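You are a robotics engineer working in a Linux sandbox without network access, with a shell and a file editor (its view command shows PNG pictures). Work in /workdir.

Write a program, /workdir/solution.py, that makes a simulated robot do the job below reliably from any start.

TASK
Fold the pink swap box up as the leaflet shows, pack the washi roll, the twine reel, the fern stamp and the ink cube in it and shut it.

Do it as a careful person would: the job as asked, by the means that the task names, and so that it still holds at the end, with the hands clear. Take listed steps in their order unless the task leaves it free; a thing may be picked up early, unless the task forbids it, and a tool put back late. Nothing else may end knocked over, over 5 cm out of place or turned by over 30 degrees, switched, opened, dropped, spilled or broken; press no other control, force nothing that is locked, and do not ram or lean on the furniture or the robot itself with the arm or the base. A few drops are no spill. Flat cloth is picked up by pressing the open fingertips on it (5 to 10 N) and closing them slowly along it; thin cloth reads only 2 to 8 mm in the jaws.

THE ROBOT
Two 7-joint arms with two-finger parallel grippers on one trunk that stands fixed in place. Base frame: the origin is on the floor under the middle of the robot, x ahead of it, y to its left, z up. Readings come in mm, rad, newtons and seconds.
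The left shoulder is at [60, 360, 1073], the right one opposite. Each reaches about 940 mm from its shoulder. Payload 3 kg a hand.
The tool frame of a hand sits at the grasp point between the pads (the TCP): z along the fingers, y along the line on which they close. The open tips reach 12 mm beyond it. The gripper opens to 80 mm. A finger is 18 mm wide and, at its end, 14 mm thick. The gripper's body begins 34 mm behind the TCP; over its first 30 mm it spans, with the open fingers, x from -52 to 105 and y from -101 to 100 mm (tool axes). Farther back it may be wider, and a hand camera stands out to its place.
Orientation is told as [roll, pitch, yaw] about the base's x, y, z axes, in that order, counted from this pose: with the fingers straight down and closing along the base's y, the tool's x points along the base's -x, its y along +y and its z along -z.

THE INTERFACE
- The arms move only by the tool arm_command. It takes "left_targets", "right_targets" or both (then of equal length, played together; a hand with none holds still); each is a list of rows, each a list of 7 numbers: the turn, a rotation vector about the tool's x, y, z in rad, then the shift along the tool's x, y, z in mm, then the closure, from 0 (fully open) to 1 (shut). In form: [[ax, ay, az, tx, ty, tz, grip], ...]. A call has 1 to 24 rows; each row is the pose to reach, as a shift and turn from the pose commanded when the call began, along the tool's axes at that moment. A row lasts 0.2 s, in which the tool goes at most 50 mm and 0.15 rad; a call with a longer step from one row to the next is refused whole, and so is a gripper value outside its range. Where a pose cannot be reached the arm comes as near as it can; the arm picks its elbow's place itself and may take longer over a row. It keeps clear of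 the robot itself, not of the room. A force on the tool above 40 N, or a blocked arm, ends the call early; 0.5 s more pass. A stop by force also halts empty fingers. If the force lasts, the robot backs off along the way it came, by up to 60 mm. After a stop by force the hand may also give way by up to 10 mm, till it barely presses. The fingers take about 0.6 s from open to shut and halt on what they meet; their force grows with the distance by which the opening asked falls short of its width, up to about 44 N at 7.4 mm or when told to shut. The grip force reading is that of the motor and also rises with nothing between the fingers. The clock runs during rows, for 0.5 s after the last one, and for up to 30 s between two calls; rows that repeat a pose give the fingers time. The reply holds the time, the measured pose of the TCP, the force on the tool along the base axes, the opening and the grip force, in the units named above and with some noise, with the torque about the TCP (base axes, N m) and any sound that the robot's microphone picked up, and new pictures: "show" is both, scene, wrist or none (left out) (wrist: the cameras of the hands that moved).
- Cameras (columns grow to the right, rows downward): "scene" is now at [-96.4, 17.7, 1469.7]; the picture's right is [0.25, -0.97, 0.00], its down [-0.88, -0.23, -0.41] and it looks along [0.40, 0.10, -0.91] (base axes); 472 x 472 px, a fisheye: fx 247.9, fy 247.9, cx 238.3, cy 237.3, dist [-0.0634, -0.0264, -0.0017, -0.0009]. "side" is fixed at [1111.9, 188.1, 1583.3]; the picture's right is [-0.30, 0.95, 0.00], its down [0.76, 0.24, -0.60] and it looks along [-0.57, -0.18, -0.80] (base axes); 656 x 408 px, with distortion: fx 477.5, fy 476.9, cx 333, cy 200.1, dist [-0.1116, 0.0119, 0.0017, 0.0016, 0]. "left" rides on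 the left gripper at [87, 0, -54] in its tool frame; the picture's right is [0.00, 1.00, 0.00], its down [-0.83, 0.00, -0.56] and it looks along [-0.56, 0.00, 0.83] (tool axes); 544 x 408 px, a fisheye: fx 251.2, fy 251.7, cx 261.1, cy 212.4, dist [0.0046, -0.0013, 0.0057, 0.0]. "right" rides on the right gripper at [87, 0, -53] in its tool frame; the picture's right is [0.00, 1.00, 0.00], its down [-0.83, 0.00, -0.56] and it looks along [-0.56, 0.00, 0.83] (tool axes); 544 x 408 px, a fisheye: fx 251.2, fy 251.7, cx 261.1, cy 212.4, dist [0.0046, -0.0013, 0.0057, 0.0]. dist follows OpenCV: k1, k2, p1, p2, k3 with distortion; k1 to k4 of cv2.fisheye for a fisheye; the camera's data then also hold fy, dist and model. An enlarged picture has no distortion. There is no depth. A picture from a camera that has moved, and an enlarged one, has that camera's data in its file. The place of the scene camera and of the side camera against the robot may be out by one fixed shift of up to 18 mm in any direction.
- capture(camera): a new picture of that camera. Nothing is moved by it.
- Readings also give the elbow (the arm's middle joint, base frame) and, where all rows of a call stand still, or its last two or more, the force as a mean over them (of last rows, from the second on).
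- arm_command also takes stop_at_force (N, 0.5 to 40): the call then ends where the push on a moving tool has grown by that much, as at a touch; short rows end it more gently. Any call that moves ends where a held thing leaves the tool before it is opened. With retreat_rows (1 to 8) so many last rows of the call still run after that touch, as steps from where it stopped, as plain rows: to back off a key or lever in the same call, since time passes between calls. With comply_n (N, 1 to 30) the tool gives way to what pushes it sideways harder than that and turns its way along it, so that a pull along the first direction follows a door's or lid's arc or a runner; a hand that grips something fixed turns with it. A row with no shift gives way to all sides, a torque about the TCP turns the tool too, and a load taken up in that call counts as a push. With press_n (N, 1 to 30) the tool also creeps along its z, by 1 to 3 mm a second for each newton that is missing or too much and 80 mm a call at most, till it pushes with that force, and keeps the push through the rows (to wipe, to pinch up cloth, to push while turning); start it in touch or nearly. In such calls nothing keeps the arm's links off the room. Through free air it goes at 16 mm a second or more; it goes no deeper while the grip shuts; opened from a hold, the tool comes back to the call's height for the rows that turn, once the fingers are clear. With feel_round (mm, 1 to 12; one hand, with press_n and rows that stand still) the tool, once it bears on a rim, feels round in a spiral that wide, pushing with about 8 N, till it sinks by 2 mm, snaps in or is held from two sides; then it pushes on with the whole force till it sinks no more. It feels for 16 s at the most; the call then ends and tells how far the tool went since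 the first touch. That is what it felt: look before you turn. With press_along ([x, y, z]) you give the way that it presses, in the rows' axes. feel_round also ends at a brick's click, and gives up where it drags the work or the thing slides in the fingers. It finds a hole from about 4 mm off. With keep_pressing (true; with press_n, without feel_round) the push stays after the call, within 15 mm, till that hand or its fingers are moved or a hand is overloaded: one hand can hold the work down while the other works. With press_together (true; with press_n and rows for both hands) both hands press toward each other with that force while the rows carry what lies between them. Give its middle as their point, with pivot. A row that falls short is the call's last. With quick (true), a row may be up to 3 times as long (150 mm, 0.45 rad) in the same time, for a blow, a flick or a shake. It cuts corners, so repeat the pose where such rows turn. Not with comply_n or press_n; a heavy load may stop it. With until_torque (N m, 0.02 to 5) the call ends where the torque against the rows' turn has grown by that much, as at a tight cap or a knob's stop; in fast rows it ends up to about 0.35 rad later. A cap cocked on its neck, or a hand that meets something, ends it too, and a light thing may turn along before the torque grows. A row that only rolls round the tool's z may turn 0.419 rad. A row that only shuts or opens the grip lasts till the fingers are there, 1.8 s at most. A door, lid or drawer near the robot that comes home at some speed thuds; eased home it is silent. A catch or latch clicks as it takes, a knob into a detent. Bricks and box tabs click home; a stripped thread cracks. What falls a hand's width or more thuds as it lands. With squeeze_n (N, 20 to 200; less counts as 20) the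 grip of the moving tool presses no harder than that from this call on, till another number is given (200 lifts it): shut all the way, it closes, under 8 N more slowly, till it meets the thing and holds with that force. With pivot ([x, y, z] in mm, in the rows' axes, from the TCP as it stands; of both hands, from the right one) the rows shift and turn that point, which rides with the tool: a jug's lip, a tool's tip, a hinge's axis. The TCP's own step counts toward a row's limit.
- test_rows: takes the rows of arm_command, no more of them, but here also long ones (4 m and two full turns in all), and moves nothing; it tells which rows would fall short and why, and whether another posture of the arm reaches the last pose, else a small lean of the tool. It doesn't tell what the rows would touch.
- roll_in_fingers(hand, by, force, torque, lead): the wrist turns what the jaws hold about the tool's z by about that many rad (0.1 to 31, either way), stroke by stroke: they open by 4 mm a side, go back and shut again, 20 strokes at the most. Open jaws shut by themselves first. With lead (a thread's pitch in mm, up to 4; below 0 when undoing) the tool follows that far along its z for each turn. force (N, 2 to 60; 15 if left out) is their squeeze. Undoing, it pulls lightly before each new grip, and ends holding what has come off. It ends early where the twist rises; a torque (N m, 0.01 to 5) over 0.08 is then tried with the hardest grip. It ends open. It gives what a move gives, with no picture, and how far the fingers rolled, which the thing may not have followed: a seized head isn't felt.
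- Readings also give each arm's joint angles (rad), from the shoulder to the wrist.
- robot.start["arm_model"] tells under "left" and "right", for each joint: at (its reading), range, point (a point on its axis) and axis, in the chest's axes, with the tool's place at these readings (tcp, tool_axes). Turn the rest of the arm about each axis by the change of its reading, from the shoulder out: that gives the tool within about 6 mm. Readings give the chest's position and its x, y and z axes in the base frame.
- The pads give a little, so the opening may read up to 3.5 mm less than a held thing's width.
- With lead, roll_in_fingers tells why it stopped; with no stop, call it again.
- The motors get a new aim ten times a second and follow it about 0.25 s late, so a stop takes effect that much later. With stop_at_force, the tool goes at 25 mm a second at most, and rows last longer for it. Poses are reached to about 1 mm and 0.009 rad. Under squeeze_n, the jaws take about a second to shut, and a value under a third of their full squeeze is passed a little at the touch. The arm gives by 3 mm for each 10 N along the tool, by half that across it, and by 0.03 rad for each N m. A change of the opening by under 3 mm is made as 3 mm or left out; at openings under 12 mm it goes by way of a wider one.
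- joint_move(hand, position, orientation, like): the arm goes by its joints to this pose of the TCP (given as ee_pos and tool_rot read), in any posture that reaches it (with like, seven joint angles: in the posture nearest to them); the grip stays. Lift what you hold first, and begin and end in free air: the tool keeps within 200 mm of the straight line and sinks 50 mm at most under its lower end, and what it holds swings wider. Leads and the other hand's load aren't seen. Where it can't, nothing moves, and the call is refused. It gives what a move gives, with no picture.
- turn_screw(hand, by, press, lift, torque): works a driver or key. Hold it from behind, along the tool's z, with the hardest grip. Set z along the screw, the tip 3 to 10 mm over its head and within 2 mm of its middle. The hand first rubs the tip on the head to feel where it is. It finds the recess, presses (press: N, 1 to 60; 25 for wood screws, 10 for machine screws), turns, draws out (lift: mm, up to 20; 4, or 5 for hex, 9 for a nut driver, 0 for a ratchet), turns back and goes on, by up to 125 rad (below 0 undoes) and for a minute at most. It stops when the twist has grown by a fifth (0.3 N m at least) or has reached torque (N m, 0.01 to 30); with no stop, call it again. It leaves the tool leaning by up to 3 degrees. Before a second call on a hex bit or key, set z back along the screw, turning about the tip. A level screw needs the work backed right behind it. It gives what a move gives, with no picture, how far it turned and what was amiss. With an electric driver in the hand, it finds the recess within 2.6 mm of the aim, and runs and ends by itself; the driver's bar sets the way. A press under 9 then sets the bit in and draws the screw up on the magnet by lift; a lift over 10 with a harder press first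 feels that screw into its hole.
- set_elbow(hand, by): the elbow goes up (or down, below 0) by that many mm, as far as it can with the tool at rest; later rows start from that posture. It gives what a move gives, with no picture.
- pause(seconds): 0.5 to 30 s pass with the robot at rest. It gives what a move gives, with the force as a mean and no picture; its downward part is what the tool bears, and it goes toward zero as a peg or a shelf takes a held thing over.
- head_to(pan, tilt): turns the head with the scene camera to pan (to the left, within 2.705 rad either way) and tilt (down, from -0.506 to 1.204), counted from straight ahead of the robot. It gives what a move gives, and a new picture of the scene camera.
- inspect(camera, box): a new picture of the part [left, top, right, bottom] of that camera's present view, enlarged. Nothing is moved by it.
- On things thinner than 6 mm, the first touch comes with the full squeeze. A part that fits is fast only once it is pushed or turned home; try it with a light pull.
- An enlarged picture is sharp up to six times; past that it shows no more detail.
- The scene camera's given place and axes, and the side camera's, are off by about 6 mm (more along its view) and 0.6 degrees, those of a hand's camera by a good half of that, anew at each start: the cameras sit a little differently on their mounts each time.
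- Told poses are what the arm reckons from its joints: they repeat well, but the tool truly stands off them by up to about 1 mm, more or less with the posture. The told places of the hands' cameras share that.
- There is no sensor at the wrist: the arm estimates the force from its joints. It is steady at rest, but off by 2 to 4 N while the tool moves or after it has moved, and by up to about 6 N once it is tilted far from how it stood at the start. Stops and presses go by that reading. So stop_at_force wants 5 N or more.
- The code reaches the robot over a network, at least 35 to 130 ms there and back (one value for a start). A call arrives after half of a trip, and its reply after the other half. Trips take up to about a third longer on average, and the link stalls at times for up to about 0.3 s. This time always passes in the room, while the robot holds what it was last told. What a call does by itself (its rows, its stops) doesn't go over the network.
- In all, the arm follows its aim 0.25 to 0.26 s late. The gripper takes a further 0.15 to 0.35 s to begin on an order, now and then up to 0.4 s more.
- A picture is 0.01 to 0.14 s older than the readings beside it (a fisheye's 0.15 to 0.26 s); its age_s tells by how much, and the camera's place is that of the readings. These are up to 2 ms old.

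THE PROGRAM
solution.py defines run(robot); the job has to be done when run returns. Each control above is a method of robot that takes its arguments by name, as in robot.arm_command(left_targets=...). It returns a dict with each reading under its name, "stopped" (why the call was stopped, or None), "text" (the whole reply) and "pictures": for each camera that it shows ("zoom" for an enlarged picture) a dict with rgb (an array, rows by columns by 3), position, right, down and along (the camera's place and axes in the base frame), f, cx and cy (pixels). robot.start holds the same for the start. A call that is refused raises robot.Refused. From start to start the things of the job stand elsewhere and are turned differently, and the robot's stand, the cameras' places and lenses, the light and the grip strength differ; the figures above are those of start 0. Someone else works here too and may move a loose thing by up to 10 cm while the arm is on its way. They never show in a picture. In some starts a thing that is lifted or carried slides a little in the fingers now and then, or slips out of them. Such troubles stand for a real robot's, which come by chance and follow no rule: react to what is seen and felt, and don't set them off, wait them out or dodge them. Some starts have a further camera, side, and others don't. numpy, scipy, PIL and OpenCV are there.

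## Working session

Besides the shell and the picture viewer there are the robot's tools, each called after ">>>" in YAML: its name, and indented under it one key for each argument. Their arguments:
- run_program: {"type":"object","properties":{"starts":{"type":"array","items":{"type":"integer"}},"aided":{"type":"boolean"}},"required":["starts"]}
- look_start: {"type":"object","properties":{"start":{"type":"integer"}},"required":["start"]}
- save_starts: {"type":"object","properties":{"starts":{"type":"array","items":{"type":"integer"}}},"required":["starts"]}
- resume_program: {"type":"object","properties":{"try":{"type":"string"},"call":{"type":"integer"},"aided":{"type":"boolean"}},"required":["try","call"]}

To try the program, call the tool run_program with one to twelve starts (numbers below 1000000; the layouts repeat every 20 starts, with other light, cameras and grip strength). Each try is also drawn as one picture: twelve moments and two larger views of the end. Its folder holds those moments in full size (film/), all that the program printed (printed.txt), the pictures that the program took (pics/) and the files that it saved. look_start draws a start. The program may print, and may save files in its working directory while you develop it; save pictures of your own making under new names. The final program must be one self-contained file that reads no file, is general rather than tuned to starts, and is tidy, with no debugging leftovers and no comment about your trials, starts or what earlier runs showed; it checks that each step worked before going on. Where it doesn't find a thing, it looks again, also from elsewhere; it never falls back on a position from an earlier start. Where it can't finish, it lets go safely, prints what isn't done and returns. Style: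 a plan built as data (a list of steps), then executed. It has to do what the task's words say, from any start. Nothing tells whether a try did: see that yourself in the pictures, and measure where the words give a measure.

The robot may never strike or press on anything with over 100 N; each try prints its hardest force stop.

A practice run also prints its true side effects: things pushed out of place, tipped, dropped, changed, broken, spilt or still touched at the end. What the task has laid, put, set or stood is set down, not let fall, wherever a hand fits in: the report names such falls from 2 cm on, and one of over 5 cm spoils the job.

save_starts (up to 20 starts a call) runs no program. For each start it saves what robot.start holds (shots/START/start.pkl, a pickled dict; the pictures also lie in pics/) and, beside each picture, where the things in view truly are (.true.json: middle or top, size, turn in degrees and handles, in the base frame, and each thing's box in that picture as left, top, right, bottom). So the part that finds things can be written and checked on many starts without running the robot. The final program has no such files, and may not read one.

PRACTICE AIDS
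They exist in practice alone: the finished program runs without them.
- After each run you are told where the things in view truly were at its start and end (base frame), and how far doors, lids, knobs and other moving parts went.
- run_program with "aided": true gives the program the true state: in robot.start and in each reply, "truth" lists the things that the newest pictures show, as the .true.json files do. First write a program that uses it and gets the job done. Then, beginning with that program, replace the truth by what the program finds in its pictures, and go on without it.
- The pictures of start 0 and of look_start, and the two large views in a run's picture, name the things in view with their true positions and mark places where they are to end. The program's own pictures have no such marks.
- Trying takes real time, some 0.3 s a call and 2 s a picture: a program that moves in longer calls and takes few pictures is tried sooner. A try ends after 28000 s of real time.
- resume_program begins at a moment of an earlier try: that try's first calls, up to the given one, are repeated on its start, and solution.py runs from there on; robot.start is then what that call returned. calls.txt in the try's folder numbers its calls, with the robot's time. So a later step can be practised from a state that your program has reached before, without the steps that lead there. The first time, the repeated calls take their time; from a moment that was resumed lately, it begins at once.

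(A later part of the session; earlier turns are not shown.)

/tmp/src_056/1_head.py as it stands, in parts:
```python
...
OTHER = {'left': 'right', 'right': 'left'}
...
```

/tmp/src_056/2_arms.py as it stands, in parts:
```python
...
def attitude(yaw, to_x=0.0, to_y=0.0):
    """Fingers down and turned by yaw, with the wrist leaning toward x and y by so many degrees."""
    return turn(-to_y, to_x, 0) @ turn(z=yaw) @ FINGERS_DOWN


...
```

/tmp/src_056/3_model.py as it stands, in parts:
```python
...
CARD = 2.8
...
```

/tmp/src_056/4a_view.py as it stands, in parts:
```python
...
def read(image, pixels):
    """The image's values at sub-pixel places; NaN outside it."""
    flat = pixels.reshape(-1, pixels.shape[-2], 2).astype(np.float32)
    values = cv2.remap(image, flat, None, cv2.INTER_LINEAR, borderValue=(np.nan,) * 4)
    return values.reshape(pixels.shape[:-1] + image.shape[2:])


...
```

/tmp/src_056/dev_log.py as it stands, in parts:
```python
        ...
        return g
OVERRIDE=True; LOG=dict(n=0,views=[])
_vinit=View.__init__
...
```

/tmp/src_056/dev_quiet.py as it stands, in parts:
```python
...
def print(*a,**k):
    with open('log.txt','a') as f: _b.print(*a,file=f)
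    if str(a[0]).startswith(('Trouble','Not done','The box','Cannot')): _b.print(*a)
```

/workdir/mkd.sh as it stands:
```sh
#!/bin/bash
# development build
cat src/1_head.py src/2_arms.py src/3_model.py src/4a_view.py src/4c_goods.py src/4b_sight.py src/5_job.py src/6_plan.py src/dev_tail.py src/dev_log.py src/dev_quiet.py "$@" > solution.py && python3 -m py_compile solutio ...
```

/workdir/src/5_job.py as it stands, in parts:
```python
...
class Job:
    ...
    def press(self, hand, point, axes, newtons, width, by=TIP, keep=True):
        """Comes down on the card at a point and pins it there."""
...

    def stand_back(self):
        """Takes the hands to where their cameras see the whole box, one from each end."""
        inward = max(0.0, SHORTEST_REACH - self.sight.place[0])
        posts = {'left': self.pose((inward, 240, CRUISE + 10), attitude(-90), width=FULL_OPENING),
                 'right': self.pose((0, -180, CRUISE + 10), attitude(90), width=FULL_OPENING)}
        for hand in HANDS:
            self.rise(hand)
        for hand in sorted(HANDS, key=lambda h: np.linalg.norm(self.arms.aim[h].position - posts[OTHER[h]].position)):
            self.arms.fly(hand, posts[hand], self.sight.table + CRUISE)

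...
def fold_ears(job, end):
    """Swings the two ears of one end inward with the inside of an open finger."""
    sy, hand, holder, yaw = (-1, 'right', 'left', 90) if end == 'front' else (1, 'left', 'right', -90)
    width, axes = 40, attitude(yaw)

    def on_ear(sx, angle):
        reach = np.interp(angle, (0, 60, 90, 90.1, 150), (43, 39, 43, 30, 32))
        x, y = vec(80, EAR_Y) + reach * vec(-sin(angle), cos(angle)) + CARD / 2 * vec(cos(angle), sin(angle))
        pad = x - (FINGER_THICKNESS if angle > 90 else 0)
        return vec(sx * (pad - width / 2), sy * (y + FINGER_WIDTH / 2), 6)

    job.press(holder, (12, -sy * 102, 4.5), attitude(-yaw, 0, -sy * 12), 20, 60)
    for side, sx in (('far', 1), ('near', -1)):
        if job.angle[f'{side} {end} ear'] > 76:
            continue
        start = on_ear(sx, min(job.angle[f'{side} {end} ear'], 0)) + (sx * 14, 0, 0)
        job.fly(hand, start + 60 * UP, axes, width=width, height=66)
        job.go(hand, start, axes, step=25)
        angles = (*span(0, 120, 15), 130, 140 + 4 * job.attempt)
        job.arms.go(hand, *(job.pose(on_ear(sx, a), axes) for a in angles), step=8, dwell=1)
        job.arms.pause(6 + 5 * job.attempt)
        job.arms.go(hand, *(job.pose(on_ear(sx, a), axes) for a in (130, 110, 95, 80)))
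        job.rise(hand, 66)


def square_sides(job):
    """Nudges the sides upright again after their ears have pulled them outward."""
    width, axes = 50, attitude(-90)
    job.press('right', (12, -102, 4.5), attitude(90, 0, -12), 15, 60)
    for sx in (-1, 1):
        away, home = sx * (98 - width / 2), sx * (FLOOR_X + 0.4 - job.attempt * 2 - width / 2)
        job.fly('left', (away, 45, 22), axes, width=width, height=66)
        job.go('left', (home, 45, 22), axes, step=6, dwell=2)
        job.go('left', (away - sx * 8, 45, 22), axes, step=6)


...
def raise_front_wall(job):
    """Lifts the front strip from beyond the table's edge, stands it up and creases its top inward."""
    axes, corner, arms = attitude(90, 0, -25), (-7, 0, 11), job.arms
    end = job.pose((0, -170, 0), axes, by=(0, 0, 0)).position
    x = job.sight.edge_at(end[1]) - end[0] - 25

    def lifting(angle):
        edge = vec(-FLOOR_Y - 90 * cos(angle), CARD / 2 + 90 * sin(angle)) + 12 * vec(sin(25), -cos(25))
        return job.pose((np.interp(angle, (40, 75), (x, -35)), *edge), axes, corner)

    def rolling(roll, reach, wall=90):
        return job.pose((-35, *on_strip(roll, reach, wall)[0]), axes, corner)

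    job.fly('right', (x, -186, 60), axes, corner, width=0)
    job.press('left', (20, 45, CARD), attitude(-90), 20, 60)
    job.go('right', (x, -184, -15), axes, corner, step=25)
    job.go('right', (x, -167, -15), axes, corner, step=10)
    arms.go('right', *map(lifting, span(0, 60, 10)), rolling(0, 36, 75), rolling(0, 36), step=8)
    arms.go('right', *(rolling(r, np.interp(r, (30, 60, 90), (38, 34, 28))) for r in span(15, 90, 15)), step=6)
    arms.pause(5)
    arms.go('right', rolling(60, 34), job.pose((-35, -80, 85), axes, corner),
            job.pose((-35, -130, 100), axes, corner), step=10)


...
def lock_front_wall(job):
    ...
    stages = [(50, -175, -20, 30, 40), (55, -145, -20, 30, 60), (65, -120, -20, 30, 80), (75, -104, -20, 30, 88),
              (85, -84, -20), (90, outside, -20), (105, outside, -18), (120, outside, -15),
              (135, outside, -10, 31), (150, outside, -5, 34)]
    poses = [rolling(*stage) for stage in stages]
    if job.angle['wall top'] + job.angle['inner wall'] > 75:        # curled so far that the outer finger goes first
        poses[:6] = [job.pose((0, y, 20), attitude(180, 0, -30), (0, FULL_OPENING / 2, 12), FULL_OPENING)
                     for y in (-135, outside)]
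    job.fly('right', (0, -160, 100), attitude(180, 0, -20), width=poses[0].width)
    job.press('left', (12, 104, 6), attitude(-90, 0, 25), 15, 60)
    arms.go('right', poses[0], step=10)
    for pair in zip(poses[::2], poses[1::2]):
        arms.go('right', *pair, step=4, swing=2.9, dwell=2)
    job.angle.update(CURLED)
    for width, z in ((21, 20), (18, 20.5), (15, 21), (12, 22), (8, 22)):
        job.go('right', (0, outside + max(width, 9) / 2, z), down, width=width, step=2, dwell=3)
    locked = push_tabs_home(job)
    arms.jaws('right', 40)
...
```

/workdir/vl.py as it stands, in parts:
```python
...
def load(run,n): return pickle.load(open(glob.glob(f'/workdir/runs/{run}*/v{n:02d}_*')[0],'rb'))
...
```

```bash
cd /workdir; python3 - <<'E'
p='src/5_job.py'; s=open(p).read()
s=s.replace("""    sy, hand, holder, yaw = (-1, 'right', 'left', 90) if end == 'front' else (1, 'left', 'right', -90)
    width, axes = 40, attitude(yaw)
""","""    sy, hand = (-1, 'right') if end == 'front' else (1, 'left')
    width, axes = 40, attitude(-90 * sy)
""")
s=s.replace("job.press(holder, (12, -sy * 102, 4.5), attitude(-yaw, 0, -sy * 12), 20, 60)","job.pin_end(OTHER[hand], 20)")
s=s.replace("job.press('right', (12, -102, 4.5), attitude(90, 0, -12), 15, 60)","job.pin_end('right', 15)")
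s=s.replace("job.press('left', (12, 104, 6), attitude(-90, 0, 25), 15, 60)","job.pin_end('left', 15)")
s=s.replace("job.press('left', (20, 45, CARD), attitude(-90), 20, 60)","job.press('left', (20, 53, CARD), attitude(-90), 20, 60)")
s=s.replace("""    def stand_back(self):""","""    def pin_end(self, hand, newtons):
        \"\"\"Pins the wall that still lies flat at this hand's end of the floor, leaning away from the other hand.\"\"\"
        sy = 1 if hand == 'left' else -1
        self.press(hand, (12, 100 * sy + 2, 6), attitude(-90 * sy, 0, 25 * sy), newtons, 60)

    def stand_back(self):""").replace("100 * sy + 2","103 * sy")
open(p,'w').write(s)
E
(for k in 5 6 7 3; do GAP=50 python3 t2.py $k > /tmp/t2_$k.txt 2>&1; done &) ; for k in 14 15 1 10; do GAP=50 python3 t2.py $k > /tmp/t2_$k.txt 2>&1; done; sleep 5; cat /tmp/t2_{5,6,7,1,3,10,14,15}.txt | grep -v time | cut -c1-110
```

```text
LAYOUT 5 edge 351 stations [[391.0, 170.0], [473.0, 170.0], [393.0, 60.0], [433.0, 60.0], [481.0, 60.0], [481.
   fold the back ears in|fold_ears:1150 left leaf (20, left, body)
   raise the front wall|raise_front_wall:1197 right gap (39, fore, j6)
LAYOUT 6 edge 351.0 stations [[391.0, 182.0], [473.0, 182.0], [393.0, 82.0], [433.0, 75.0], [481.0, 75.0], [48
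   fold the back ears in|fold_ears:1150 left leaf (20, left, body)
   raise the front wall|raise_front_wall:1197 right gap (41, fore, j6)
   raise the front wall|raise_front_wall:1199 right gap (48, j6, lbox)
   fold the near wing in|fold_flap:1115 right gap (49, shoulder, wrist)
   fold the near wing in|fold_flap:1129 right gap (47, shoulder, wrist)
LAYOUT 7 edge 393.0 stations [[433.0, 170.0], [480.0, 170.0], [435.0, 60.0], [475.0, 60.0], [520.0, 60.0], [52
   raise the front wall|raise_front_wall:1197 right gap (46, fore, j6)
LAYOUT 1 edge 401.0 stations [[441.0, 170.0], [480.0, 170.0], [443.0, 68.0], [483.0, 61.0], [520.0, 61.0], [52
   bring the blank to the|drag_blank:1024 right leaf (23, right, body)
   raise the front wall|raise_front_wall:1197 right gap (48, fore, j6)
LAYOUT 3 edge 551.0 stations [[591.0, 171.0], [591.0, 171.0], [593.0, 71.0], [593.0, 64.0], [633.0, 64.0], [63
   fold the far side up|fold_flap:1113 left reach (693, left)
   fold the far side up|fold_flap:1116 left reach (693, left)
   fold the far side up|fold_flap:1130 left reach (693, left)
LAYOUT 10 edge 551 stations [[591.0, 170.0], [591.0, 170.0], [593.0, 60.0], [593.0, 60.0], [633.0, 60.0], [633
   bring the blank to the|drag_blank:1024 right leaf (21, right, body)
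   fold the far side up|fold_flap:1113 left reach (693, left)
   fold the far side up|fold_flap:1116 left reach (693, left)
   fold the far side up|fold_flap:1130 left reach (693, left)
LAYOUT 14 edge 451 stations [[491.0, 246.0], [491.0, 246.0], [493.0, 146.0], [520.0, 139.0], [533.0, 139.0], [
LAYOUT 15 edge 501 stations [[541.0, 253.0], [541.0, 253.0], [543.0, 153.0], [543.0, 146.0], [583.0, 146.0], [
   fold the near side up|fold_flap:1128 right gap (49, j6, cam)
   pack the twine reel|set_down:1357 right reach (693, right)
```

```bash
cd /workdir; sed -i 's/^OVERRIDE=True/OVERRIDE=False/' src/dev_log.py; ./mkd.sh
```

```text
(no output)
```

>>> run_program:
  starts: [146,133,130,121]
  aided: true

```text
start 146: the program ran to its end; ended at 1118 s after 655 calls; force stops 0; side effects: none; picture: runs/058_start146/film.png
truly, at the start (base frame, mm): pink swap box middle [524.0, 225.0, 761.0], turned -1.0 degrees; washi roll middle [458.0, -81.0, 774.0], turned -20.0 degrees; pink swap box inside top [524.0, 227.0, 763.0], turned -1.0 degrees; twine reel middle [533.0, -108.0, 779.0], turned -20.0 degrees; fern stamp middle [431.0, -156.0, 775.0], turned -16.0 degrees; ink cube middle [506.0, -183.0, 774.0], turned -25.0 degrees; pink swap box front wall middle [523.0, 125.0, 761.0], turned to -0.0 degrees (shut 90.0, open 0.0); journal cover middle [732.0, -135.0, 799.0], turned to -0.0 degrees (shut 0.0, open 192.0); pink swap box right side middle [620.0, 224.0, 761.0], turned to 0.0 degrees (shut 90.0, open 0.0); pink swap box wall top middle [522.0, 100.0, 761.0], turned to 0.0 degrees (shut 90.0, open 0.0); pink swap box left side middle [428.0, 227.0, 761.0], turned to 0.0 degrees (shut 90.0, open 0.0); pink swap box right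 front ear middle [618.0, 121.0, 761.0], turned to -0.0 degrees (shut 90.0, open 0.0); pink swap box back wall middle [526.0, 326.0, 761.0], turned to -0.0 degrees (shut 90.0, open 0.0); box leaflet middle [715.0, 350.0, 883.0], turned -90.0 degrees; pink swap box inner wall middle [522.0, 75.0, 761.0], turned to 0.0 degrees (shut 90.0, open 0.0); pink swap box left front ear middle [427.0, 124.0, 761.0], turned to -0.0 degrees (shut 90.0, open 0.0)
truly, at the end (base frame, mm): pink swap box middle [485.0, 137.0, 761.0], turned -4.0 degrees; washi roll middle [458.0, 175.0, 773.0], turned 41.0 degrees; pink swap box inside top [485.0, 139.0, 763.0], turned -4.0 degrees; twine reel middle [517.0, 172.0, 778.0], turned -90.0 degrees; fern stamp middle [512.0, 109.0, 774.0], turned -4.0 degrees; ink cube middle [454.0, 113.0, 773.0], turned -94.0 degrees; pink swap box wall top middle [480.0, 61.0, 805.0], turned to 79.6 degrees (shut 90.0, open 0.0); pink swap box front wall middle [479.0, 58.0, 783.0], turned to 89.4 degrees (shut 90.0, open 0.0); pink swap box inner wall middle [480.0, 65.0, 784.0], turned to 99.2 degrees (shut 90.0, open 0.0); pink swap box left front ear middle [433.0, 64.0, 783.0], turned to 89.5 degrees (shut 90.0, open 0.0); pink swap box right front ear middle [527.0, 58.0, 783.0], turned to 89.5 degrees (shut 90.0, open 0.0); pink swap box lid flap middle [480.0, 72.0, 783.0], turned to 102.9 degrees (shut 90.0, open 0.0); cream goods tray middle [482.0, -132.0, 766.0], turned -20.0 degrees; pink swap box lid middle [485.0, 141.0, 802.0], turned to 91.4 degrees (shut 90.0, open 0.0); pink swap box back wall middle [490.0, 216.0, 783.0], turned to 90.6 degrees (shut 90.0, open 0.0); box leaflet middle [715.0, 350.0, 883.0], turned -90.0 degrees
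truly, parts that move: pink swap box front wall turns from 90 (shut) to 0 (open) degrees: -0 at the start, -0 to 90.5 on the way, 89.4 at the end; journal cover turns from 0 (shut) to 192 (open) degrees: -0 at the start, -0 to -0 on the way, -0 at the end; pink swap box right side turns from 90 (shut) to 0 (open) degrees: 0 at the start, 0 to 140.9 on the way, 89.2 at the end; pink swap box wall top turns from 90 (shut) to 0 (open) degrees: 0 at the start, 0 to 97.8 on the way, 79.6 at the end; pink swap box left side turns from 90 (shut) to 0 (open) degrees: 0 at the start, 0 to 138.4 on the way, 89.2 at the end; pink swap box right front ear turns from 90 (shut) to 0 (open) degrees: -0 at the start, -13.6 to 150.8 on the way, 89.5 at the end; pink swap box back wall turns from 90 (shut) to 0 (open) degrees: -0 at the start, -1.1 to 90.6 on the way, 90.6 at the end; pink swap box inner wall turns from 90 (shut) to 0 (open) degrees: 0 at the start, 0 to 108.6 on the way, 99.2 at the end
The box is folded, packed and shut.

start 133: the program ran to its end; ended at 1098 s after 631 calls; force stops 1, the hardest at 40 N; side effects: none; picture: runs/058_start133/film.png
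truly, at the start (base frame, mm): pink swap box middle [495.0, 162.0, 761.0], turned 5.0 degrees; washi roll middle [521.0, -101.0, 774.0], turned -93.0 degrees; pink swap box inside top [495.0, 164.0, 763.0], turned 5.0 degrees; twine reel middle [517.0, -180.0, 779.0], turned -93.0 degrees; fern stamp middle [441.0, -96.0, 775.0], turned -89.0 degrees; ink cube middle [437.0, -176.0, 774.0], turned -98.0 degrees; box leaflet middle [715.0, 250.0, 883.0], turned -90.0 degrees; pink swap box right side middle [590.0, 171.0, 761.0], turned to 0.0 degrees (shut 90.0, open 0.0); pink swap box front wall middle [504.0, 62.0, 761.0], turned to -0.0 degrees (shut 90.0, open 0.0); pink swap box right front ear middle [599.0, 68.0, 761.0], turned to -0.0 degrees (shut 90.0, open 0.0); pink swap box wall top middle [506.0, 37.0, 761.0], turned to 0.0 degrees (shut 90.0, open 0.0); pink swap box back wall middle [486.0, 263.0, 761.0], turned to -0.0 degrees (shut 90.0, open 0.0); pink swap box right back ear middle [581.0, 270.0, 761.0], turned to 0.0 degrees (shut 90.0, open 0.0); pink swap box inner wall middle [508.0, 13.0, 761.0], turned to 0.0 degrees (shut 90.0, open 0.0); pink swap box left side middle [399.0, 154.0, 761.0], turned to 0.0 degrees (shut 90.0, open 0.0); journal cover middle [732.0, -235.0, 799.0], turned to -0.0 degrees (shut 0.0, open 192.0)
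truly, at the end (base frame, mm): pink swap box middle [485.0, 121.0, 761.0], turned -4.0 degrees; washi roll middle [458.0, 160.0, 773.0], turned -32.0 degrees; pink swap box inside top [485.0, 123.0, 763.0], turned -4.0 degrees; twine reel middle [516.0, 156.0, 778.0], turned -162.0 degrees; fern stamp middle [512.0, 92.0, 774.0], turned 175.0 degrees; ink cube middle [452.0, 99.0, 773.0], turned 176.0 degrees; pink swap box wall top middle [480.0, 45.0, 805.0], turned to 82.5 degrees (shut 90.0, open 0.0); pink swap box front wall middle [480.0, 42.0, 783.0], turned to 89.4 degrees (shut 90.0, open 0.0); pink swap box inner wall middle [480.0, 49.0, 784.0], turned to 96.5 degrees (shut 90.0, open 0.0); pink swap box right front ear middle [527.0, 42.0, 783.0], turned to 89.5 degrees (shut 90.0, open 0.0); pink swap box left front ear middle [433.0, 49.0, 783.0], turned to 89.5 degrees (shut 90.0, open 0.0); pink swap box lid flap middle [481.0, 57.0, 782.0], turned to 102.8 degrees (shut 90.0, open 0.0); cream goods tray middle [477.0, -139.0, 766.0], turned -93.0 degrees; pink swap box lid middle [486.0, 126.0, 802.0], turned to 91.6 degrees (shut 90.0, open 0.0); pink swap box back wall middle [491.0, 200.0, 783.0], turned to 90.6 degrees (shut 90.0, open 0.0); pink swap box right back ear middle [540.0, 193.0, 783.0], turned to 90.0 degrees (shut 90.0, open 0.0)
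truly, parts that move: pink swap box right side turns from 90 (shut) to 0 (open) degrees: 0 at the start, 0 to 140.6 on the way, 89.3 at the end; pink swap box front wall turns from 90 (shut) to 0 (open) degrees: -0 at the start, -0 to 90.5 on the way, 89.4 at the end; pink swap box right front ear turns from 90 (shut) to 0 (open) degrees: -0 at the start, -13 to 150.8 on the way, 89.5 at the end; pink swap box wall top turns from 90 (shut) to 0 (open) degrees: 0 at the start, 0 to 97.5 on the way, 82.5 at the end; pink swap box back wall turns from 90 (shut) to 0 (open) degrees: -0 at the start, -1.1 to 90.6 on the way, 90.6 at the end; pink swap box right back ear turns from 90 (shut) to 0 (open) degrees: 0 at the start, -13 to 152.6 on the way, 90 at the end; pink swap box inner wall turns from 90 (shut) to 0 (open) degrees: 0 at the start, 0 to 108.5 on the way, 96.5 at the end; pink swap box left side turns from 90 (shut) to 0 (open) degrees: 0 at the start, 0 to 140 on the way, 89.3 at the end
Trouble in "roll the front wall over and lock it": stopped in row 5 (left hand): the force on the tool passed its limit at 40 N (the readings are from after the stop); the commanded pose is now the measured one
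The box is folded, packed and shut.

start 130: the program ran to its end; ended at 503 s after 268 calls; force stops 0; side effects: none; picture: runs/058_start130/film.png
truly, at the start (base frame, mm): pink swap box middle [712.0, 87.0, 761.0], turned 12.0 degrees; washi roll middle [663.0, -209.0, 774.0], turned -5.0 degrees; pink swap box inside top [712.0, 89.0, 763.0], turned 12.0 degrees; twine reel middle [742.0, -216.0, 779.0], turned -5.0 degrees; fern stamp middle [656.0, -289.0, 775.0], turned -1.0 degrees; ink cube middle [736.0, -295.0, 774.0], turned -10.0 degrees; pink swap box left back ear middle [599.0, 166.0, 761.0], turned to 0.0 degrees (shut 90.0, open 0.0); pink swap box left side middle [619.0, 68.0, 761.0], turned to 0.0 degrees (shut 90.0, open 0.0); pink swap box left lid wing middle [588.0, 265.0, 761.0], turned to 0.0 degrees (shut 90.0, open 0.0); pink swap box back wall middle [692.0, 186.0, 761.0], turned to -0.0 degrees (shut 90.0, open 0.0); pink swap box left front ear middle [639.0, -33.0, 761.0], turned to -0.0 degrees (shut 90.0, open 0.0); pink swap box lid middle [673.0, 280.0, 761.0], turned to 0.0 degrees (shut 90.0, open 0.0); pink swap box front wall middle [733.0, -11.0, 761.0], turned to -0.0 degrees (shut 90.0, open 0.0); pink swap box wall top middle [738.0, -36.0, 761.0], turned to 0.0 degrees (shut 90.0, open 0.0); pink swap box right back ear middle [785.0, 205.0, 761.0], turned to 0.0 degrees (shut 90.0, open 0.0); pink swap box right side middle [806.0, 107.0, 761.0], turned to 0.0 degrees (shut 90.0, open 0.0)
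truly, at the end (base frame, mm): pink swap box middle [603.0, 172.0, 762.0], turned 3.0 degrees; washi roll middle [663.0, -209.0, 774.0], turned -5.0 degrees; pink swap box inside top [603.0, 173.0, 763.0], turned 3.0 degrees; twine reel middle [742.0, -216.0, 779.0], turned -5.0 degrees; fern stamp middle [656.0, -289.0, 775.0], turned -1.0 degrees; ink cube middle [736.0, -295.0, 774.0], turned -10.0 degrees; pink swap box inner wall middle [610.0, 22.0, 762.0], turned to -0.0 degrees (shut 90.0, open 0.0); pink swap box lid middle [593.0, 368.0, 761.0], turned to 0.0 degrees (shut 90.0, open 0.0); pink swap box lid flap middle [589.0, 458.0, 762.0], turned to 0.0 degrees (shut 90.0, open 0.0); pink swap box wall top middle [609.0, 46.0, 762.0], turned to 0.3 degrees (shut 90.0, open 0.0); pink swap box left front ear middle [557.0, 93.0, 786.0], turned to 87.9 degrees (shut 90.0, open 0.0); pink swap box right front ear middle [656.0, 97.0, 785.0], turned to 86.3 degrees (shut 90.0, open 0.0); pink swap box front wall middle [608.0, 71.0, 761.0], turned to 0.0 degrees (shut 90.0, open 0.0); pink swap box left lid wing middle [507.0, 366.0, 762.0], turned to 0.0 degrees (shut 90.0, open 0.0); pink swap box right lid wing middle [679.0, 375.0, 762.0], turned to 0.1 degrees (shut 90.0, open 0.0); pink swap box back wall middle [598.0, 272.0, 762.0], turned to -0.0 degrees (shut 90.0, open 0.0)
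truly, parts that move: pink swap box left back ear turns from 90 (shut) to 0 (open) degrees: 0 at the start, -11.2 to 155 on the way, 91.2 at the end; pink swap box left side turns from 90 (shut) to 0 (open) degrees: 0 at the start, 0 to 139.7 on the way, 83.5 at the end; pink swap box left lid wing turns from 90 (shut) to 0 (open) degrees: 0 at the start, 0 to 0 on the way, 0 at the end; pink swap box back wall turns from 90 (shut) to 0 (open) degrees: -0 at the start, -1.1 to 0.1 on the way, -0 at the end; pink swap box left front ear turns from 90 (shut) to 0 (open) degrees: -0 at the start, -11.2 to 150.1 on the way, 87.9 at the end; pink swap box lid turns from 90 (shut) to 0 (open) degrees: 0 at the start, 0 to 0.1 on the way, 0 at the end; pink swap box front wall turns from 90 (shut) to 0 (open) degrees: -0 at the start, -0 to 6.6 on the way, 0 at the end; pink swap box wall top turns from 90 (shut) to 0 (open) degrees: 0 at the start, 0 to 0.3 on the way, 0.3 at the end
Not done: raise the front wall; roll the front wall over and lock it; bring the lid within reach; raise the back wall; keep the lid at the edge of the table; fold the far wing in; fold the tuck in; bring the near wing within reach; fold the near wing in; move the box onto the table; pack the washi roll; pack the twine reel; pack the fern stamp; pack the ink cube; move the box between the hands; bring the lid over, wings inside; shut the lid, tuck inside

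start 121: the program ran to its end; ended at 1052 s after 595 calls; force stops 0; side effects: none; picture: runs/058_start121/film.png
truly, at the start (base frame, mm): pink swap box middle [557.0, 241.0, 761.0], turned 14.0 degrees; washi roll middle [585.0, -164.0, 774.0], turned -177.0 degrees; pink swap box inside top [557.0, 243.0, 763.0], turned 14.0 degrees; twine reel middle [505.0, -168.0, 779.0], turned -177.0 degrees; fern stamp middle [581.0, -84.0, 775.0], turned -173.0 degrees; ink cube middle [501.0, -88.0, 774.0], turned 178.0 degrees; cream goods tray middle [543.0, -126.0, 766.0], turned -177.0 degrees; pink swap box back wall middle [533.0, 339.0, 761.0], turned to -0.0 degrees (shut 90.0, open 0.0); pink swap box left side middle [464.0, 218.0, 761.0], turned to 0.0 degrees (shut 90.0, open 0.0); pink swap box left back ear middle [440.0, 315.0, 761.0], turned to 0.0 degrees (shut 90.0, open 0.0); pink swap box right side middle [650.0, 264.0, 761.0], turned to 0.0 degrees (shut 90.0, open 0.0); pink swap box right back ear middle [625.0, 361.0, 761.0], turned to 0.0 degrees (shut 90.0, open 0.0); pink swap box front wall middle [581.0, 143.0, 761.0], turned to -0.0 degrees (shut 90.0, open 0.0); pink swap box lid middle [510.0, 432.0, 761.0], turned to 0.0 degrees (shut 90.0, open 0.0); box leaflet middle [765.0, 300.0, 883.0], turned -90.0 degrees; pink swap box left lid wing middle [426.0, 413.0, 761.0], turned to 0.0 degrees (shut 90.0, open 0.0)
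truly, at the end (base frame, mm): pink swap box middle [525.0, 125.0, 761.0], turned -4.0 degrees; washi roll middle [498.0, 164.0, 773.0], turned -117.0 degrees; pink swap box inside top [525.0, 127.0, 763.0], turned -4.0 degrees; twine reel middle [555.0, 161.0, 778.0], turned 113.0 degrees; fern stamp middle [550.0, 98.0, 774.0], turned 176.0 degrees; ink cube middle [490.0, 105.0, 773.0], turned 85.0 degrees; pink swap box wall top middle [520.0, 49.0, 805.0], turned to 83.9 degrees (shut 90.0, open 0.0); pink swap box front wall middle [519.0, 46.0, 783.0], turned to 89.3 degrees (shut 90.0, open 0.0); pink swap box inner wall middle [520.0, 53.0, 784.0], turned to 95.1 degrees (shut 90.0, open 0.0); pink swap box lid flap middle [520.0, 58.0, 783.0], turned to 95.4 degrees (shut 90.0, open 0.0); pink swap box right front ear middle [567.0, 46.0, 783.0], turned to 89.5 degrees (shut 90.0, open 0.0); pink swap box left front ear middle [473.0, 53.0, 783.0], turned to 89.5 degrees (shut 90.0, open 0.0); cream goods tray middle [543.0, -126.0, 766.0], turned -177.0 degrees; pink swap box lid middle [525.0, 130.0, 802.0], turned to 91.0 degrees (shut 90.0, open 0.0); pink swap box back wall middle [531.0, 204.0, 783.0], turned to 90.6 degrees (shut 90.0, open 0.0); pink swap box left back ear middle [481.0, 204.0, 783.0], turned to 90.0 degrees (shut 90.0, open 0.0)
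truly, parts that move: pink swap box back wall turns from 90 (shut) to 0 (open) degrees: -0 at the start, -1.1 to 90.6 on the way, 90.6 at the end; pink swap box left side turns from 90 (shut) to 0 (open) degrees: 0 at the start, 0 to 140.1 on the way, 89.2 at the end; pink swap box left back ear turns from 90 (shut) to 0 (open) degrees: 0 at the start, -11.9 to 151.5 on the way, 90 at the end; pink swap box right side turns from 90 (shut) to 0 (open) degrees: 0 at the start, 0 to 141.2 on the way, 89.2 at the end; pink swap box right back ear turns from 90 (shut) to 0 (open) degrees: 0 at the start, -14.2 to 152.8 on the way, 90 at the end; pink swap box front wall turns from 90 (shut) to 0 (open) degrees: -0 at the start, -0 to 90.9 on the way, 89.3 at the end; pink swap box lid turns from 90 (shut) to 0 (open) degrees: 0 at the start, -0.4 to 91 on the way, 91 at the end; pink swap box left lid wing turns from 90 (shut) to 0 (open) degrees: 0 at the start, 0 to 113.6 on the way, 87.4 at the end
The box is folded, packed and shut.
```

```bash
cd /workdir; tail -8 runs/058_start130/log.txt | cut -c1-130; grep -A14 "== raise the front" runs/058_start130/trace.txt | cut -c1-100; echo; grep -A5 "roll the front" runs/058_start133/log.txt | cut -c1-150; grep -A42 "== roll the front" runs/058_start133/trace.txt | cut -c1-100 | tail -36
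```

```text
   v9 [597.4 171.6   3.5] [-1.6 -1.4  0. ] fit 0.97 3s far_side=73 near_side=71 far_back_ear=89 near_back_ear=94
344 square the sides
   v10 [597.4 171.6   3.7] [-1.3 -1.4  0.4] fit 0.95 2s far_side=85 near_side=83
378 raise the front wall
   v11 [598.6 171.1   3.5] [-1.  -1.9  0.2] fit 0.95 3s front_wall=-0(0) wall_top=0(0) inner_wall=0(-0)
   v12 [599.6 170.8   3.2] [-1.4 -1.2  0.3] fit 0.95 3s front_wall=0(-0) wall_top=0(0) inner_wall=0(-0)
   v13 [601.5 170.    3. ] [-1.5 -2.   0.1] fit 0.96 3s front_wall=-0(0) wall_top=1(0) inner_wall=-1(-0)
Not done: raise the front wall; roll the front wall over and lock it; bring the lid within reach; raise the back wall; keep the li
== raise the front wall
381.5 raise_front_wall:1192 r [ -83.7 -192.5  150.7] F[-0.4 -2.6 -2.3] w0.0 
382.9 raise_front_wall:1192 r [ -83.8 -192.5   56.2] F[-0.8 -2.3 -1.7] w0.0 
384.7 raise_front_wall:1193 l [ 19.5  52.7 148.9] F[ 0.7  1.2 -1.8] w59.7 
386.1 raise_front_wall:1193 l [20.1 52.5 56.6] F[ 0.5  0.9 -1.2] w59.7 
387.6 raise_front_wall:1193 l [19.8 53.1  9.2] F[ 0.6  0.9 -1.2] w59.7 
389.5 raise_front_wall:1193 l [20.  53.8  3.3] F[ 0.5  1.1 -0.9] w59.7 stopped in row 6 (left hand):
391.5 raise_front_wall:1193 l [20.4 53.7  3. ] F[-5.3  4.2 20.6] w59.7 
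393.0 raise_front_wall:1194 r [ -85.1 -190.5  -19.2] F[-0.6 -2.6 -0.9] w0.0 
394.0 raise_front_wall:1195 r [ -85.  -173.5  -18.5] F[-0.8 -2.8 -1.6] w0.0 
399.0 raise_front_wall:1196 r [-35.8 -86.5  82.8] F[-1.1 -2.5 -1.7] w0.0 
402.2 raise_front_wall:1197 r [-35.8 -52.5  46.5] F[-1.9 -1.9 -1.1] w0.0 
410.8 raise_front_wall:1199 r [ -35.9 -136.1   96.9] F[-1.  -2.8 -1.8] w0.0 
412.6 stand_back:913 l [ 19.7  54.  140.6] F[-0.3  1.3 -2.1] w59.7 
413.8 stand_back:913 r [ -35.6 -136.1  149.8] F[-2.1 -2.1 -1.3] w0.0 

536 roll the front wall over and lock it
Trouble in "roll the front wall over and lock it": stopped in row 5 (left hand): the force on the tool passed its limit at 40 N (the readings are from
   v16 [396.1 157.3  -2.3] [ 1.3 -0.6  0.2] fit 0.82 3s front_wall=87(89) far_side=90(89) near_side=89
604 bring the lid within reach
   v17 [393.9  59.8   0.4] [ 1.7 -0.2 -0.1] fit 0.76 1s 
628 raise the back wall
   v18 [394.1  59.4   0.4] [ 1.1 -0.6  0.4] fit 0.84 2s back_wall=7 lid=5(6)
553.0 pin_end:905 l [ 12.2 103.9   6.5] F[-4.  -0.9 17.1] w59.9 
554.5 lock_front_wall:1229 r [   0.1 -150.9   51.5] F[ 0.  -1.3 -0.8] w50.0 
557.4 lock_front_wall:1231 r [  -0.2 -123.    60.6] F[-1.  -2.8 -1.3] w47.0 
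561.0 lock_front_wall:1231 r [  0.1 -76.7  50. ] F[ 0.9 -3.2  0.4] w57.5 
562.8 lock_front_wall:1231 r [  0.3 -64.   45.3] F[ 0.5 -2.2  2.8] w35.9 
564.6 lock_front_wall:1231 r [  0.5 -64.4  32.1] F[-0.2 -0.5  5.2] w33.2 
566.4 lock_front_wall:1231 r [  0.8 -67.   18.4] F[0.3 0.2 5.6] w25.9 
567.9 lock_front_wall:1234 r [  0.5 -69.8  19.9] F[ 1.6  2.2 -0.1] w21.1 stopped in row 6 (right han
569.8 lock_front_wall:1234 r [ -0.  -70.3  21. ] F[ 0.9  2.9 -0.5] w20.0 
571.8 lock_front_wall:1234 r [ -0.1 -71.3  21.6] F[ 1.1  5.1 -0.2] w18.9 
573.7 lock_front_wall:1234 r [ -0.1 -72.7  23.2] F[2.6 4.3 0.6] w15.7 
575.6 lock_front_wall:1234 r [ -0.4 -75.3  22.1] F[ 1.3  2.6 -1. ] w10.0 
577.0 push_tabs_home:1253 r [ -0.4 -75.7  19.5] F[ 1.4 -1.2  1.8] w10.0 
578.2 push_tabs_home:1253 r [ -0.4 -76.   18.6] F[ 1.4 -2.7  4.2] w10.0 
579.4 push_tabs_home:1253 r [ -0.3 -75.9  18.6] F[ 0.6 -3.8  7.8] w10.0 
580.6 push_tabs_home:1253 r [ -0.3 -75.8  18.4] F[-0.7 -5.5 11.9] w10.0 
581.9 push_tabs_home:1253 r [  0.4 -76.1  14.9] F[ 0.2 -5.7  9.4] w9.5 heard: click, click
583.7 push_tabs_home:1256 r [ -0.2 -75.5  19.8] F[ 2.4  1.7 -4.4] w9.7 
585.5 lock_front_wall:1236 r [  0.2 -76.4  21.1] F[ 0.2 -1.3 -0.7] w39.7 
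586.7 lock_front_wall:1237 r [ -0.2 -76.8  69.9] F[ 0.2  0.  -0.8] w39.7 
588.1 seat_front_wall:1264 r [ -0.  -62.4  70.1] F[-1.2 -1.5 -0.4] w0.0 
588.9 seat_front_wall:1265 r [  0.1 -61.9  50.4] F[ 0.4 -2.4  0.8] w0.0 
590.5 seat_front_wall:1267 r [ -0.3 -61.5  46. ] F[-0.6 -1.8  9.1] w0.0 
591.9 seat_front_wall:1267 r [ -0.4 -60.   44.7] F[-1.5 -0.1 12.3] w0.0 
593.1 seat_front_wall:1267 r [ -0.3 -58.7  39.5] F[0.9 4.7 8. ] w0.0 
594.3 seat_front_wall:1267 r [ -0.2 -58.6  37.1] F[0.4 5.4 7.6] w0.0 
596.0 seat_front_wall:1270 r [ -0.7 -60.4  65.9] F[ 0.3 -2.3  1. ] w0.0 stopped in row 5 (left hand)
597.8 let_go:931 l [ 12.5 102.4 149.7] F[-0.2 -1.   0.2] w59.7 
599.2 let_go:931 r [ -1.5 -61.3 150.6] F[ 0.8 -1.  -2.1] w0.0 
600.8 stand_back:915 l [ 83.6 240.4 159.9] F[-1.  -0.7  0. ] w79.7 
604.4 stand_back:915 r [   0.1 -179.7  159.4] F[ 1.1 -1.1 -0.5] w79.9 
== bring the lid within reach
611.1 grip_front_wall:1032 r [  0.4 -75.9 149.7] F[ 0.7 -1.3 -1. ] w30.0 
612.3 grip_front_wall:1032 r [  0.4 -76.3  69.5] F[ 0.5 -0.3 -0.1] w30.0 
614.8 grip_front_wall:1034 r [ -0.5 -76.   23.9] F[ 1.5 -1.9  1.9] w30.0 
616.6 grip_front_wall:1036 r [ -0.4 -76.   24.2] F[ 1.7 -1.9  2. ] w9.7 
```

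```bash
cd /workdir; python3 - <<'E'
import pickle,glob
for r in ('058_start146','058_start133','058_start121','057_start135','057_start144','056_start123'):
    o=[]
    for f in sorted(glob.glob(f'runs/{r}/v*_box.pkl')):
        d=pickle.load(open(f,'rb')); T=d['T']
        if T.get('front wall',0)>80: o.append('%s:%s'%('/'.join(x[:6] for x in d['expected'])[:13],round(T.get('wall top',-1))))
    print(r,*o)
E
grep -h -A14 "click, click" runs/058_start146/trace.txt | cut -c1-90 | head -12; grep -A40 "== shut the lid" runs/058_start146/trace.txt | cut -c1-130 | head -22
```

```text
058_start146 front :79 :79 :79 far wi:79 tuck:79 :79 near w:79 :79 :79 :79 :79 :79 :80 back w/lid/fa:80 lid/back w:80
058_start133 front :85 :84 :84 far wi:84 tuck:84 :83 near w:83 :83 :83 :83 :83 :83 :82 back w/lid/fa:82 lid/back w:82
058_start121 front :90 :88 :86 far wi:86 tuck:86 :85 near w:85 :84 :84 :84 :84 :84 :84 back w/lid/fa:84 lid/back w:84
057_start135 front /wall t:88 :87 :86 far wi:86 tuck:86 near w:86 :85 :85 :85 :85 :85 :85 back w/lid/fa:85 lid/back w:85
057_start144 front /wall t:89 :88 :87 far wi:87 tuck:87 near w:87 :86 :86 :86 :86 :86 :86 :85 back w/lid/fa:85 lid/back w:85
056_start123 front /wall t:89 :88 :87 far wi:87 tuck:87 near w:87 :86 :86 :86 :86 :86 :85 back w/lid/fa:85 lid/back w:85
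== shut the lid, tuck inside
1085.5 shut_lid:1471 r [  -0.1 -122.3  150.3] F[-1.   1.4  0.5] w0.0 
1086.7 shut_lid:1471 r [  -0.2 -121.9   64.8] F[-0.3  0.3  1.4] w0.0 
1090.4 shut_lid:1472 l [  0.   73.1 150. ] F[ 1.8 -0.8 -0.2] w80.0 
1092.2 shut_lid:1472 l [ -0.3  73.8 109. ] F[2.6 1.2 1.1] w80.0 
1094.7 shut_lid:1474 l [ 0.2 49.6 57. ] F[ 2.8 -0.3  0.9] w80.0 
1095.8 shut_lid:1477 l [ 0.2 46.8 53.7] F[2.8 0.1 2.6] w80.0 
1096.6 shut_lid:1478 r [  -0.1 -107.3   60.1] F[-1.4 -1.3  1.6] w0.0 
1099.8 shut_lid:1479 r [  0.  -69.2  76.4] F[1.1 0.1 1. ] w0.0 
1103.8 shut_lid:1481 l [ 0.5 43.3 46.6] F[0.8 1.  4.5] w80.0 r [ -0.4 -73.5  54.1] F[ 0.4 -0.9  1.7] w0.0 
1105.0 shut_lid:1482 r [   0.  -156.6  104.2] F[ 0.1 -0.2  1.1] w0.0 
1106.2 shut_lid:1484 l [ 0.1 42.5 43.1] F[ 1.7 -0.2  3.3] w80.0 
1107.6 shut_lid:1484 l [ 0.4 41.5 41.1] F[2.5 0.5 2.8] w80.0 
1108.8 shut_lid:1484 l [ 0.5 41.4 39. ] F[2.  0.5 6.2] w79.8 
1109.8 shut_lid:1488 l [ 0.1 47.3 44.2] F[ 2.  -1.6  0.3] w80.0 
1111.4 stand_back:913 l [ -0.6  47.5 149.9] F[1.7 0.5 0.3] w80.0 
1112.5 stand_back:913 r [  -0.2 -156.8  150.2] F[-0.8  0.8  1.3] w0.0 
1116.1 stand_back:915 l [  0.7 240.  160. ] F[ 2.  -1.5  0.7] w80.0 
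1118.1 stand_back:915 r [   0.2 -179.9  159.5] F[-1.6  0.4  0.6] w80.0 
```

View /workdir/runs/058_start146/film.png

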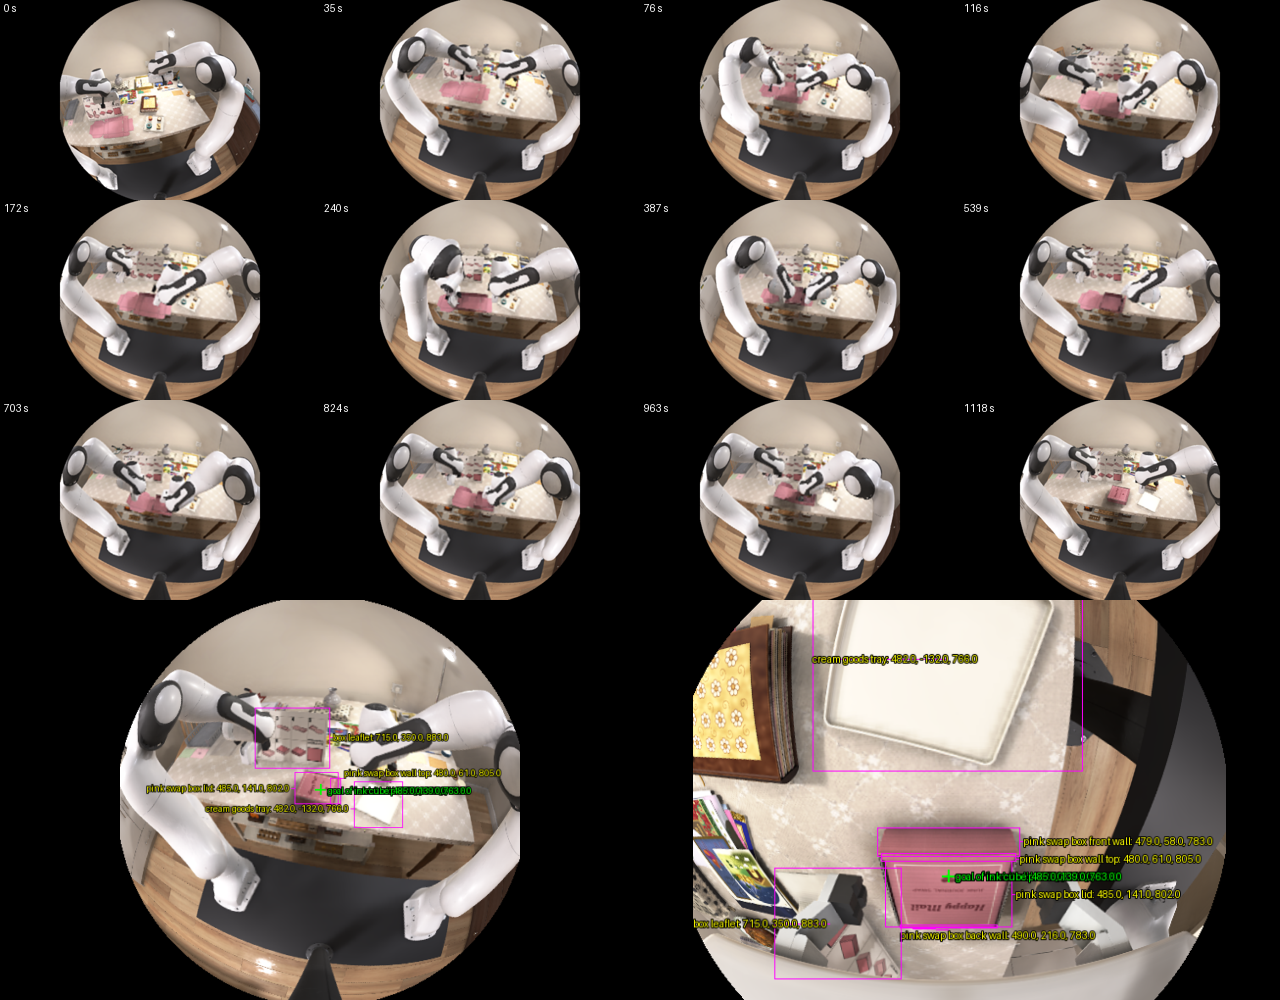

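```bash
cd /workdir; grep -A90 "== roll the front" runs/058_start146/trace.txt | cut -c1-110 | sed -n '13,/== bring/p' | grep -v stand_back | sed 's/push_tabs_home/pth/;s/lock_front_wall/lock/;s/seat_front_wall/seat/' | head -60; grep -h seat_front runs/058_start121/trace.txt runs/057_start1{35,44}/trace.txt | cut -c27-80
```

```text
558.2 lock:1231 r [  0.7 -64.6  32.8] F[ 0.8 -0.6  4.4] w33.1 
559.9 lock:1231 r [  0.3 -67.   18.3] F[-1.  -0.1  4.8] w26.2 
561.7 lock:1234 r [ -0.1 -69.3  20.2] F[ 0.3  3.2 -0.2] w22.3 
563.8 lock:1234 r [  0.1 -70.8  21.5] F[0.6 4.  0.4] w19.6 
565.2 lock:1234 r [ -0.  -70.9  22. ] F[ 0.3  5.3 -0.2] w19.1 
567.1 lock:1234 r [ -0.2 -72.4  23.3] F[0.3 7.2 0. ] w17.2 
568.5 lock:1234 r [ -0.2 -73.   23.8] F[1.2 8.5 0.7] w15.1 
570.6 pth:1251 r [  0.  -74.6  24.3] F[ 1.3  6.1 -0.5] w12.8 
571.9 pth:1251 r [ -0.2 -74.6  26.3] F[ 1.8  6.7 -1. ] w11.2 
574.3 pth:1253 r [ -0.2 -76.3  20.8] F[0.3 0.2 5.7] w9.9 
575.5 pth:1253 r [  0.1 -76.1  20.1] F[-0.2 -0.1  8.1] w9.9 
576.7 pth:1253 r [  0.3 -76.2  18.2] F[ 0.1 -0.6  7.9] w10.0 
577.9 pth:1253 r [  0.7 -76.1  16.4] F[-0.4 -0.6  8. ] w10.0 
579.1 pth:1253 r [  0.7 -75.9  14.4] F[0.8 0.  8.1] w10.0 
580.2 pth:1253 r [  0.7 -76.   12.4] F[-0.5 -0.6  7.5] w10.0 
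581.4 pth:1253 r [  0.8 -75.8  10.7] F[0.9 0.5 7.5] w10.2 
583.4 pth:1256 r [  0.3 -74.7  20.6] F[ 0.6  5.8 -4. ] w10.3 
584.6 pth:1253 r [  0.4 -75.3  18.9] F[-0.3  4.3 -2.8] w10.0 
585.8 pth:1253 r [  0.3 -75.4  16.5] F[-0.3  4.5 -1.9] w9.8 
587.0 pth:1253 r [  0.3 -76.   14.7] F[-0.5  4.5 -1.4] w9.8 
588.1 pth:1253 r [  0.3 -76.2  12.6] F[ 0.5  1.5 -0.5] w9.4 
589.3 pth:1253 r [  0.3 -76.5  10.9] F[-0.3  0.2  0.1] w9.4 
590.5 pth:1253 r [  0.1 -76.4  10.3] F[-0.8 -0.7  3.2] w9.4 
591.7 pth:1253 r [  0.2 -76.6   9.8] F[-1.3 -1.7  6. ] w9.4 
593.7 pth:1256 r [  0.1 -74.9  21. ] F[ 0.9  5.4 -3.2] w10.3 
594.9 pth:1253 r [  0.1 -75.2  19.3] F[ 0.8  3.1 -1.9] w10.2 
596.2 pth:1253 r [  0.2 -75.4  17.3] F[ 1.2  2.3 -1. ] w10.0 
597.4 pth:1253 r [  0.2 -75.9  14.9] F[ 0.8  2.2 -0.9] w9.8 
598.5 pth:1253 r [  0.2 -75.9  13.2] F[ 0.7  0.8 -0.8] w9.6 
599.7 pth:1253 r [  0.  -76.3  11.1] F[ 1.  -0.4  0.4] w9.4 
600.9 pth:1253 r [  0.2 -76.6   9.6] F[ 0.8 -0.9  2.1] w9.4 
602.1 pth:1253 r [  0.2 -76.6   9.5] F[ 0.2 -1.8  5.7] w9.4 
604.1 pth:1256 r [ -0.  -74.9  21.1] F[ 0.7  4.5 -1.3] w10.5 
605.3 pth:1253 r [  0.2 -75.2  19.5] F[ 0.6  2.6 -0.9] w10.2 
606.5 pth:1253 r [  0.2 -75.4  17.1] F[ 0.2  2.3 -0.3] w10.0 
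607.6 pth:1253 r [ -0.  -75.8  15.3] F[-0.3  2.4 -1.2] w9.8 
608.8 pth:1253 r [  0.3 -76.1  13. ] F[-0.9  1.  -1.5] w9.6 
610.0 pth:1253 r [  0.4 -76.3  11.2] F[-1.   0.9 -1.6] w9.4 
611.2 pth:1253 r [  0.2 -76.4   9.5] F[-1.1 -0.3  0.4] w9.4 
612.4 pth:1253 r [  0.2 -76.4   9.5] F[-1.9 -1.1  4.1] w9.4 
614.4 pth:1256 r [ -0.  -74.8  20.6] F[ 0.5  4.3 -3.1] w10.3 
617.0 lock:1236 r [ -0.2 -75.   20.4] F[-0.5 -0.6 -0.2] w40.2 
618.2 lock:1237 r [ -0.2 -76.9  70.4] F[ 0.4 -0.6  0.4] w40.2 
619.7 lock:1241 r [ -19.4 -169.9  100.2] F[ 1.1 -0.8  0.7] w40.2 
== bring the lid within reach
 r [  0.2 -63.3  69.2] F[ 1.4 -2.4  1.3] w0.0 
 r [  1.  -63.2  49.8] F[ 0.8 -0.4 -0.1] w0.0 
 r [  0.6 -62.7  45.2] F[-1.  -2.2  9.5] w0.0 
 r [  0.6 -62.3  44.5] F[-2.8 -3.3 15. ] w0.0 
 r [  0.7 -62.2  44.9] F[-6.4 -6.5 22.3] w0.0 
 r [  0.8 -62.1  44.4] F[-7.4 -7.9 26.9] w0.0 
 r [ -0.2 -63.2  69.4] F[ 0.6 -1.9  0. ] w0.0 
 r [ -0.  -62.6  70.5] F[-0.8 -0.7 -2.4] w0.0 
 r [ -0.3 -62.7  50. ] F[-1.3 -1.4 -1.2] w0.0 
 r [  0.3 -62.3  45.8] F[-2.5 -3.7  5.5] w0.0 
 r [  0.5 -61.9  45.1] F[-4.5 -6.2 10.9] w0.0 
 r [  0.4 -61.8  44.2] F[-5.2 -5.2 15.5] w0.0 
 r [  0.5 -61.8  45. ] F[-8.2 -7.9 21. ] w0.0 
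 r [  0.1 -62.9  69.9] F[-1.1 -1.3 -0.9] w0.0 
 r [ -0.3 -63.   69.7] F[ 0.6 -1.9  1.2] w0.0 
 r [ -0.6 -62.9  49.7] F[0.6 0.1 0.6] w0.0 
 r [  0.1 -62.4  45.3] F[-0.6 -0.7  8.6] w0.0 
 r [  0.1 -62.   44.7] F[-2.5 -0.6 14.2] w0.0 
 r [  0.2 -61.9  43.6] F[-3.9 -1.9 18.1] w0.0 
 r [  0.1 -61.9  44.4] F[-6.2 -4.7 25.5] w0.0 
 r [  0.3 -62.9  69.9] F[-0.2  0.5  2.2] w0.0 
```

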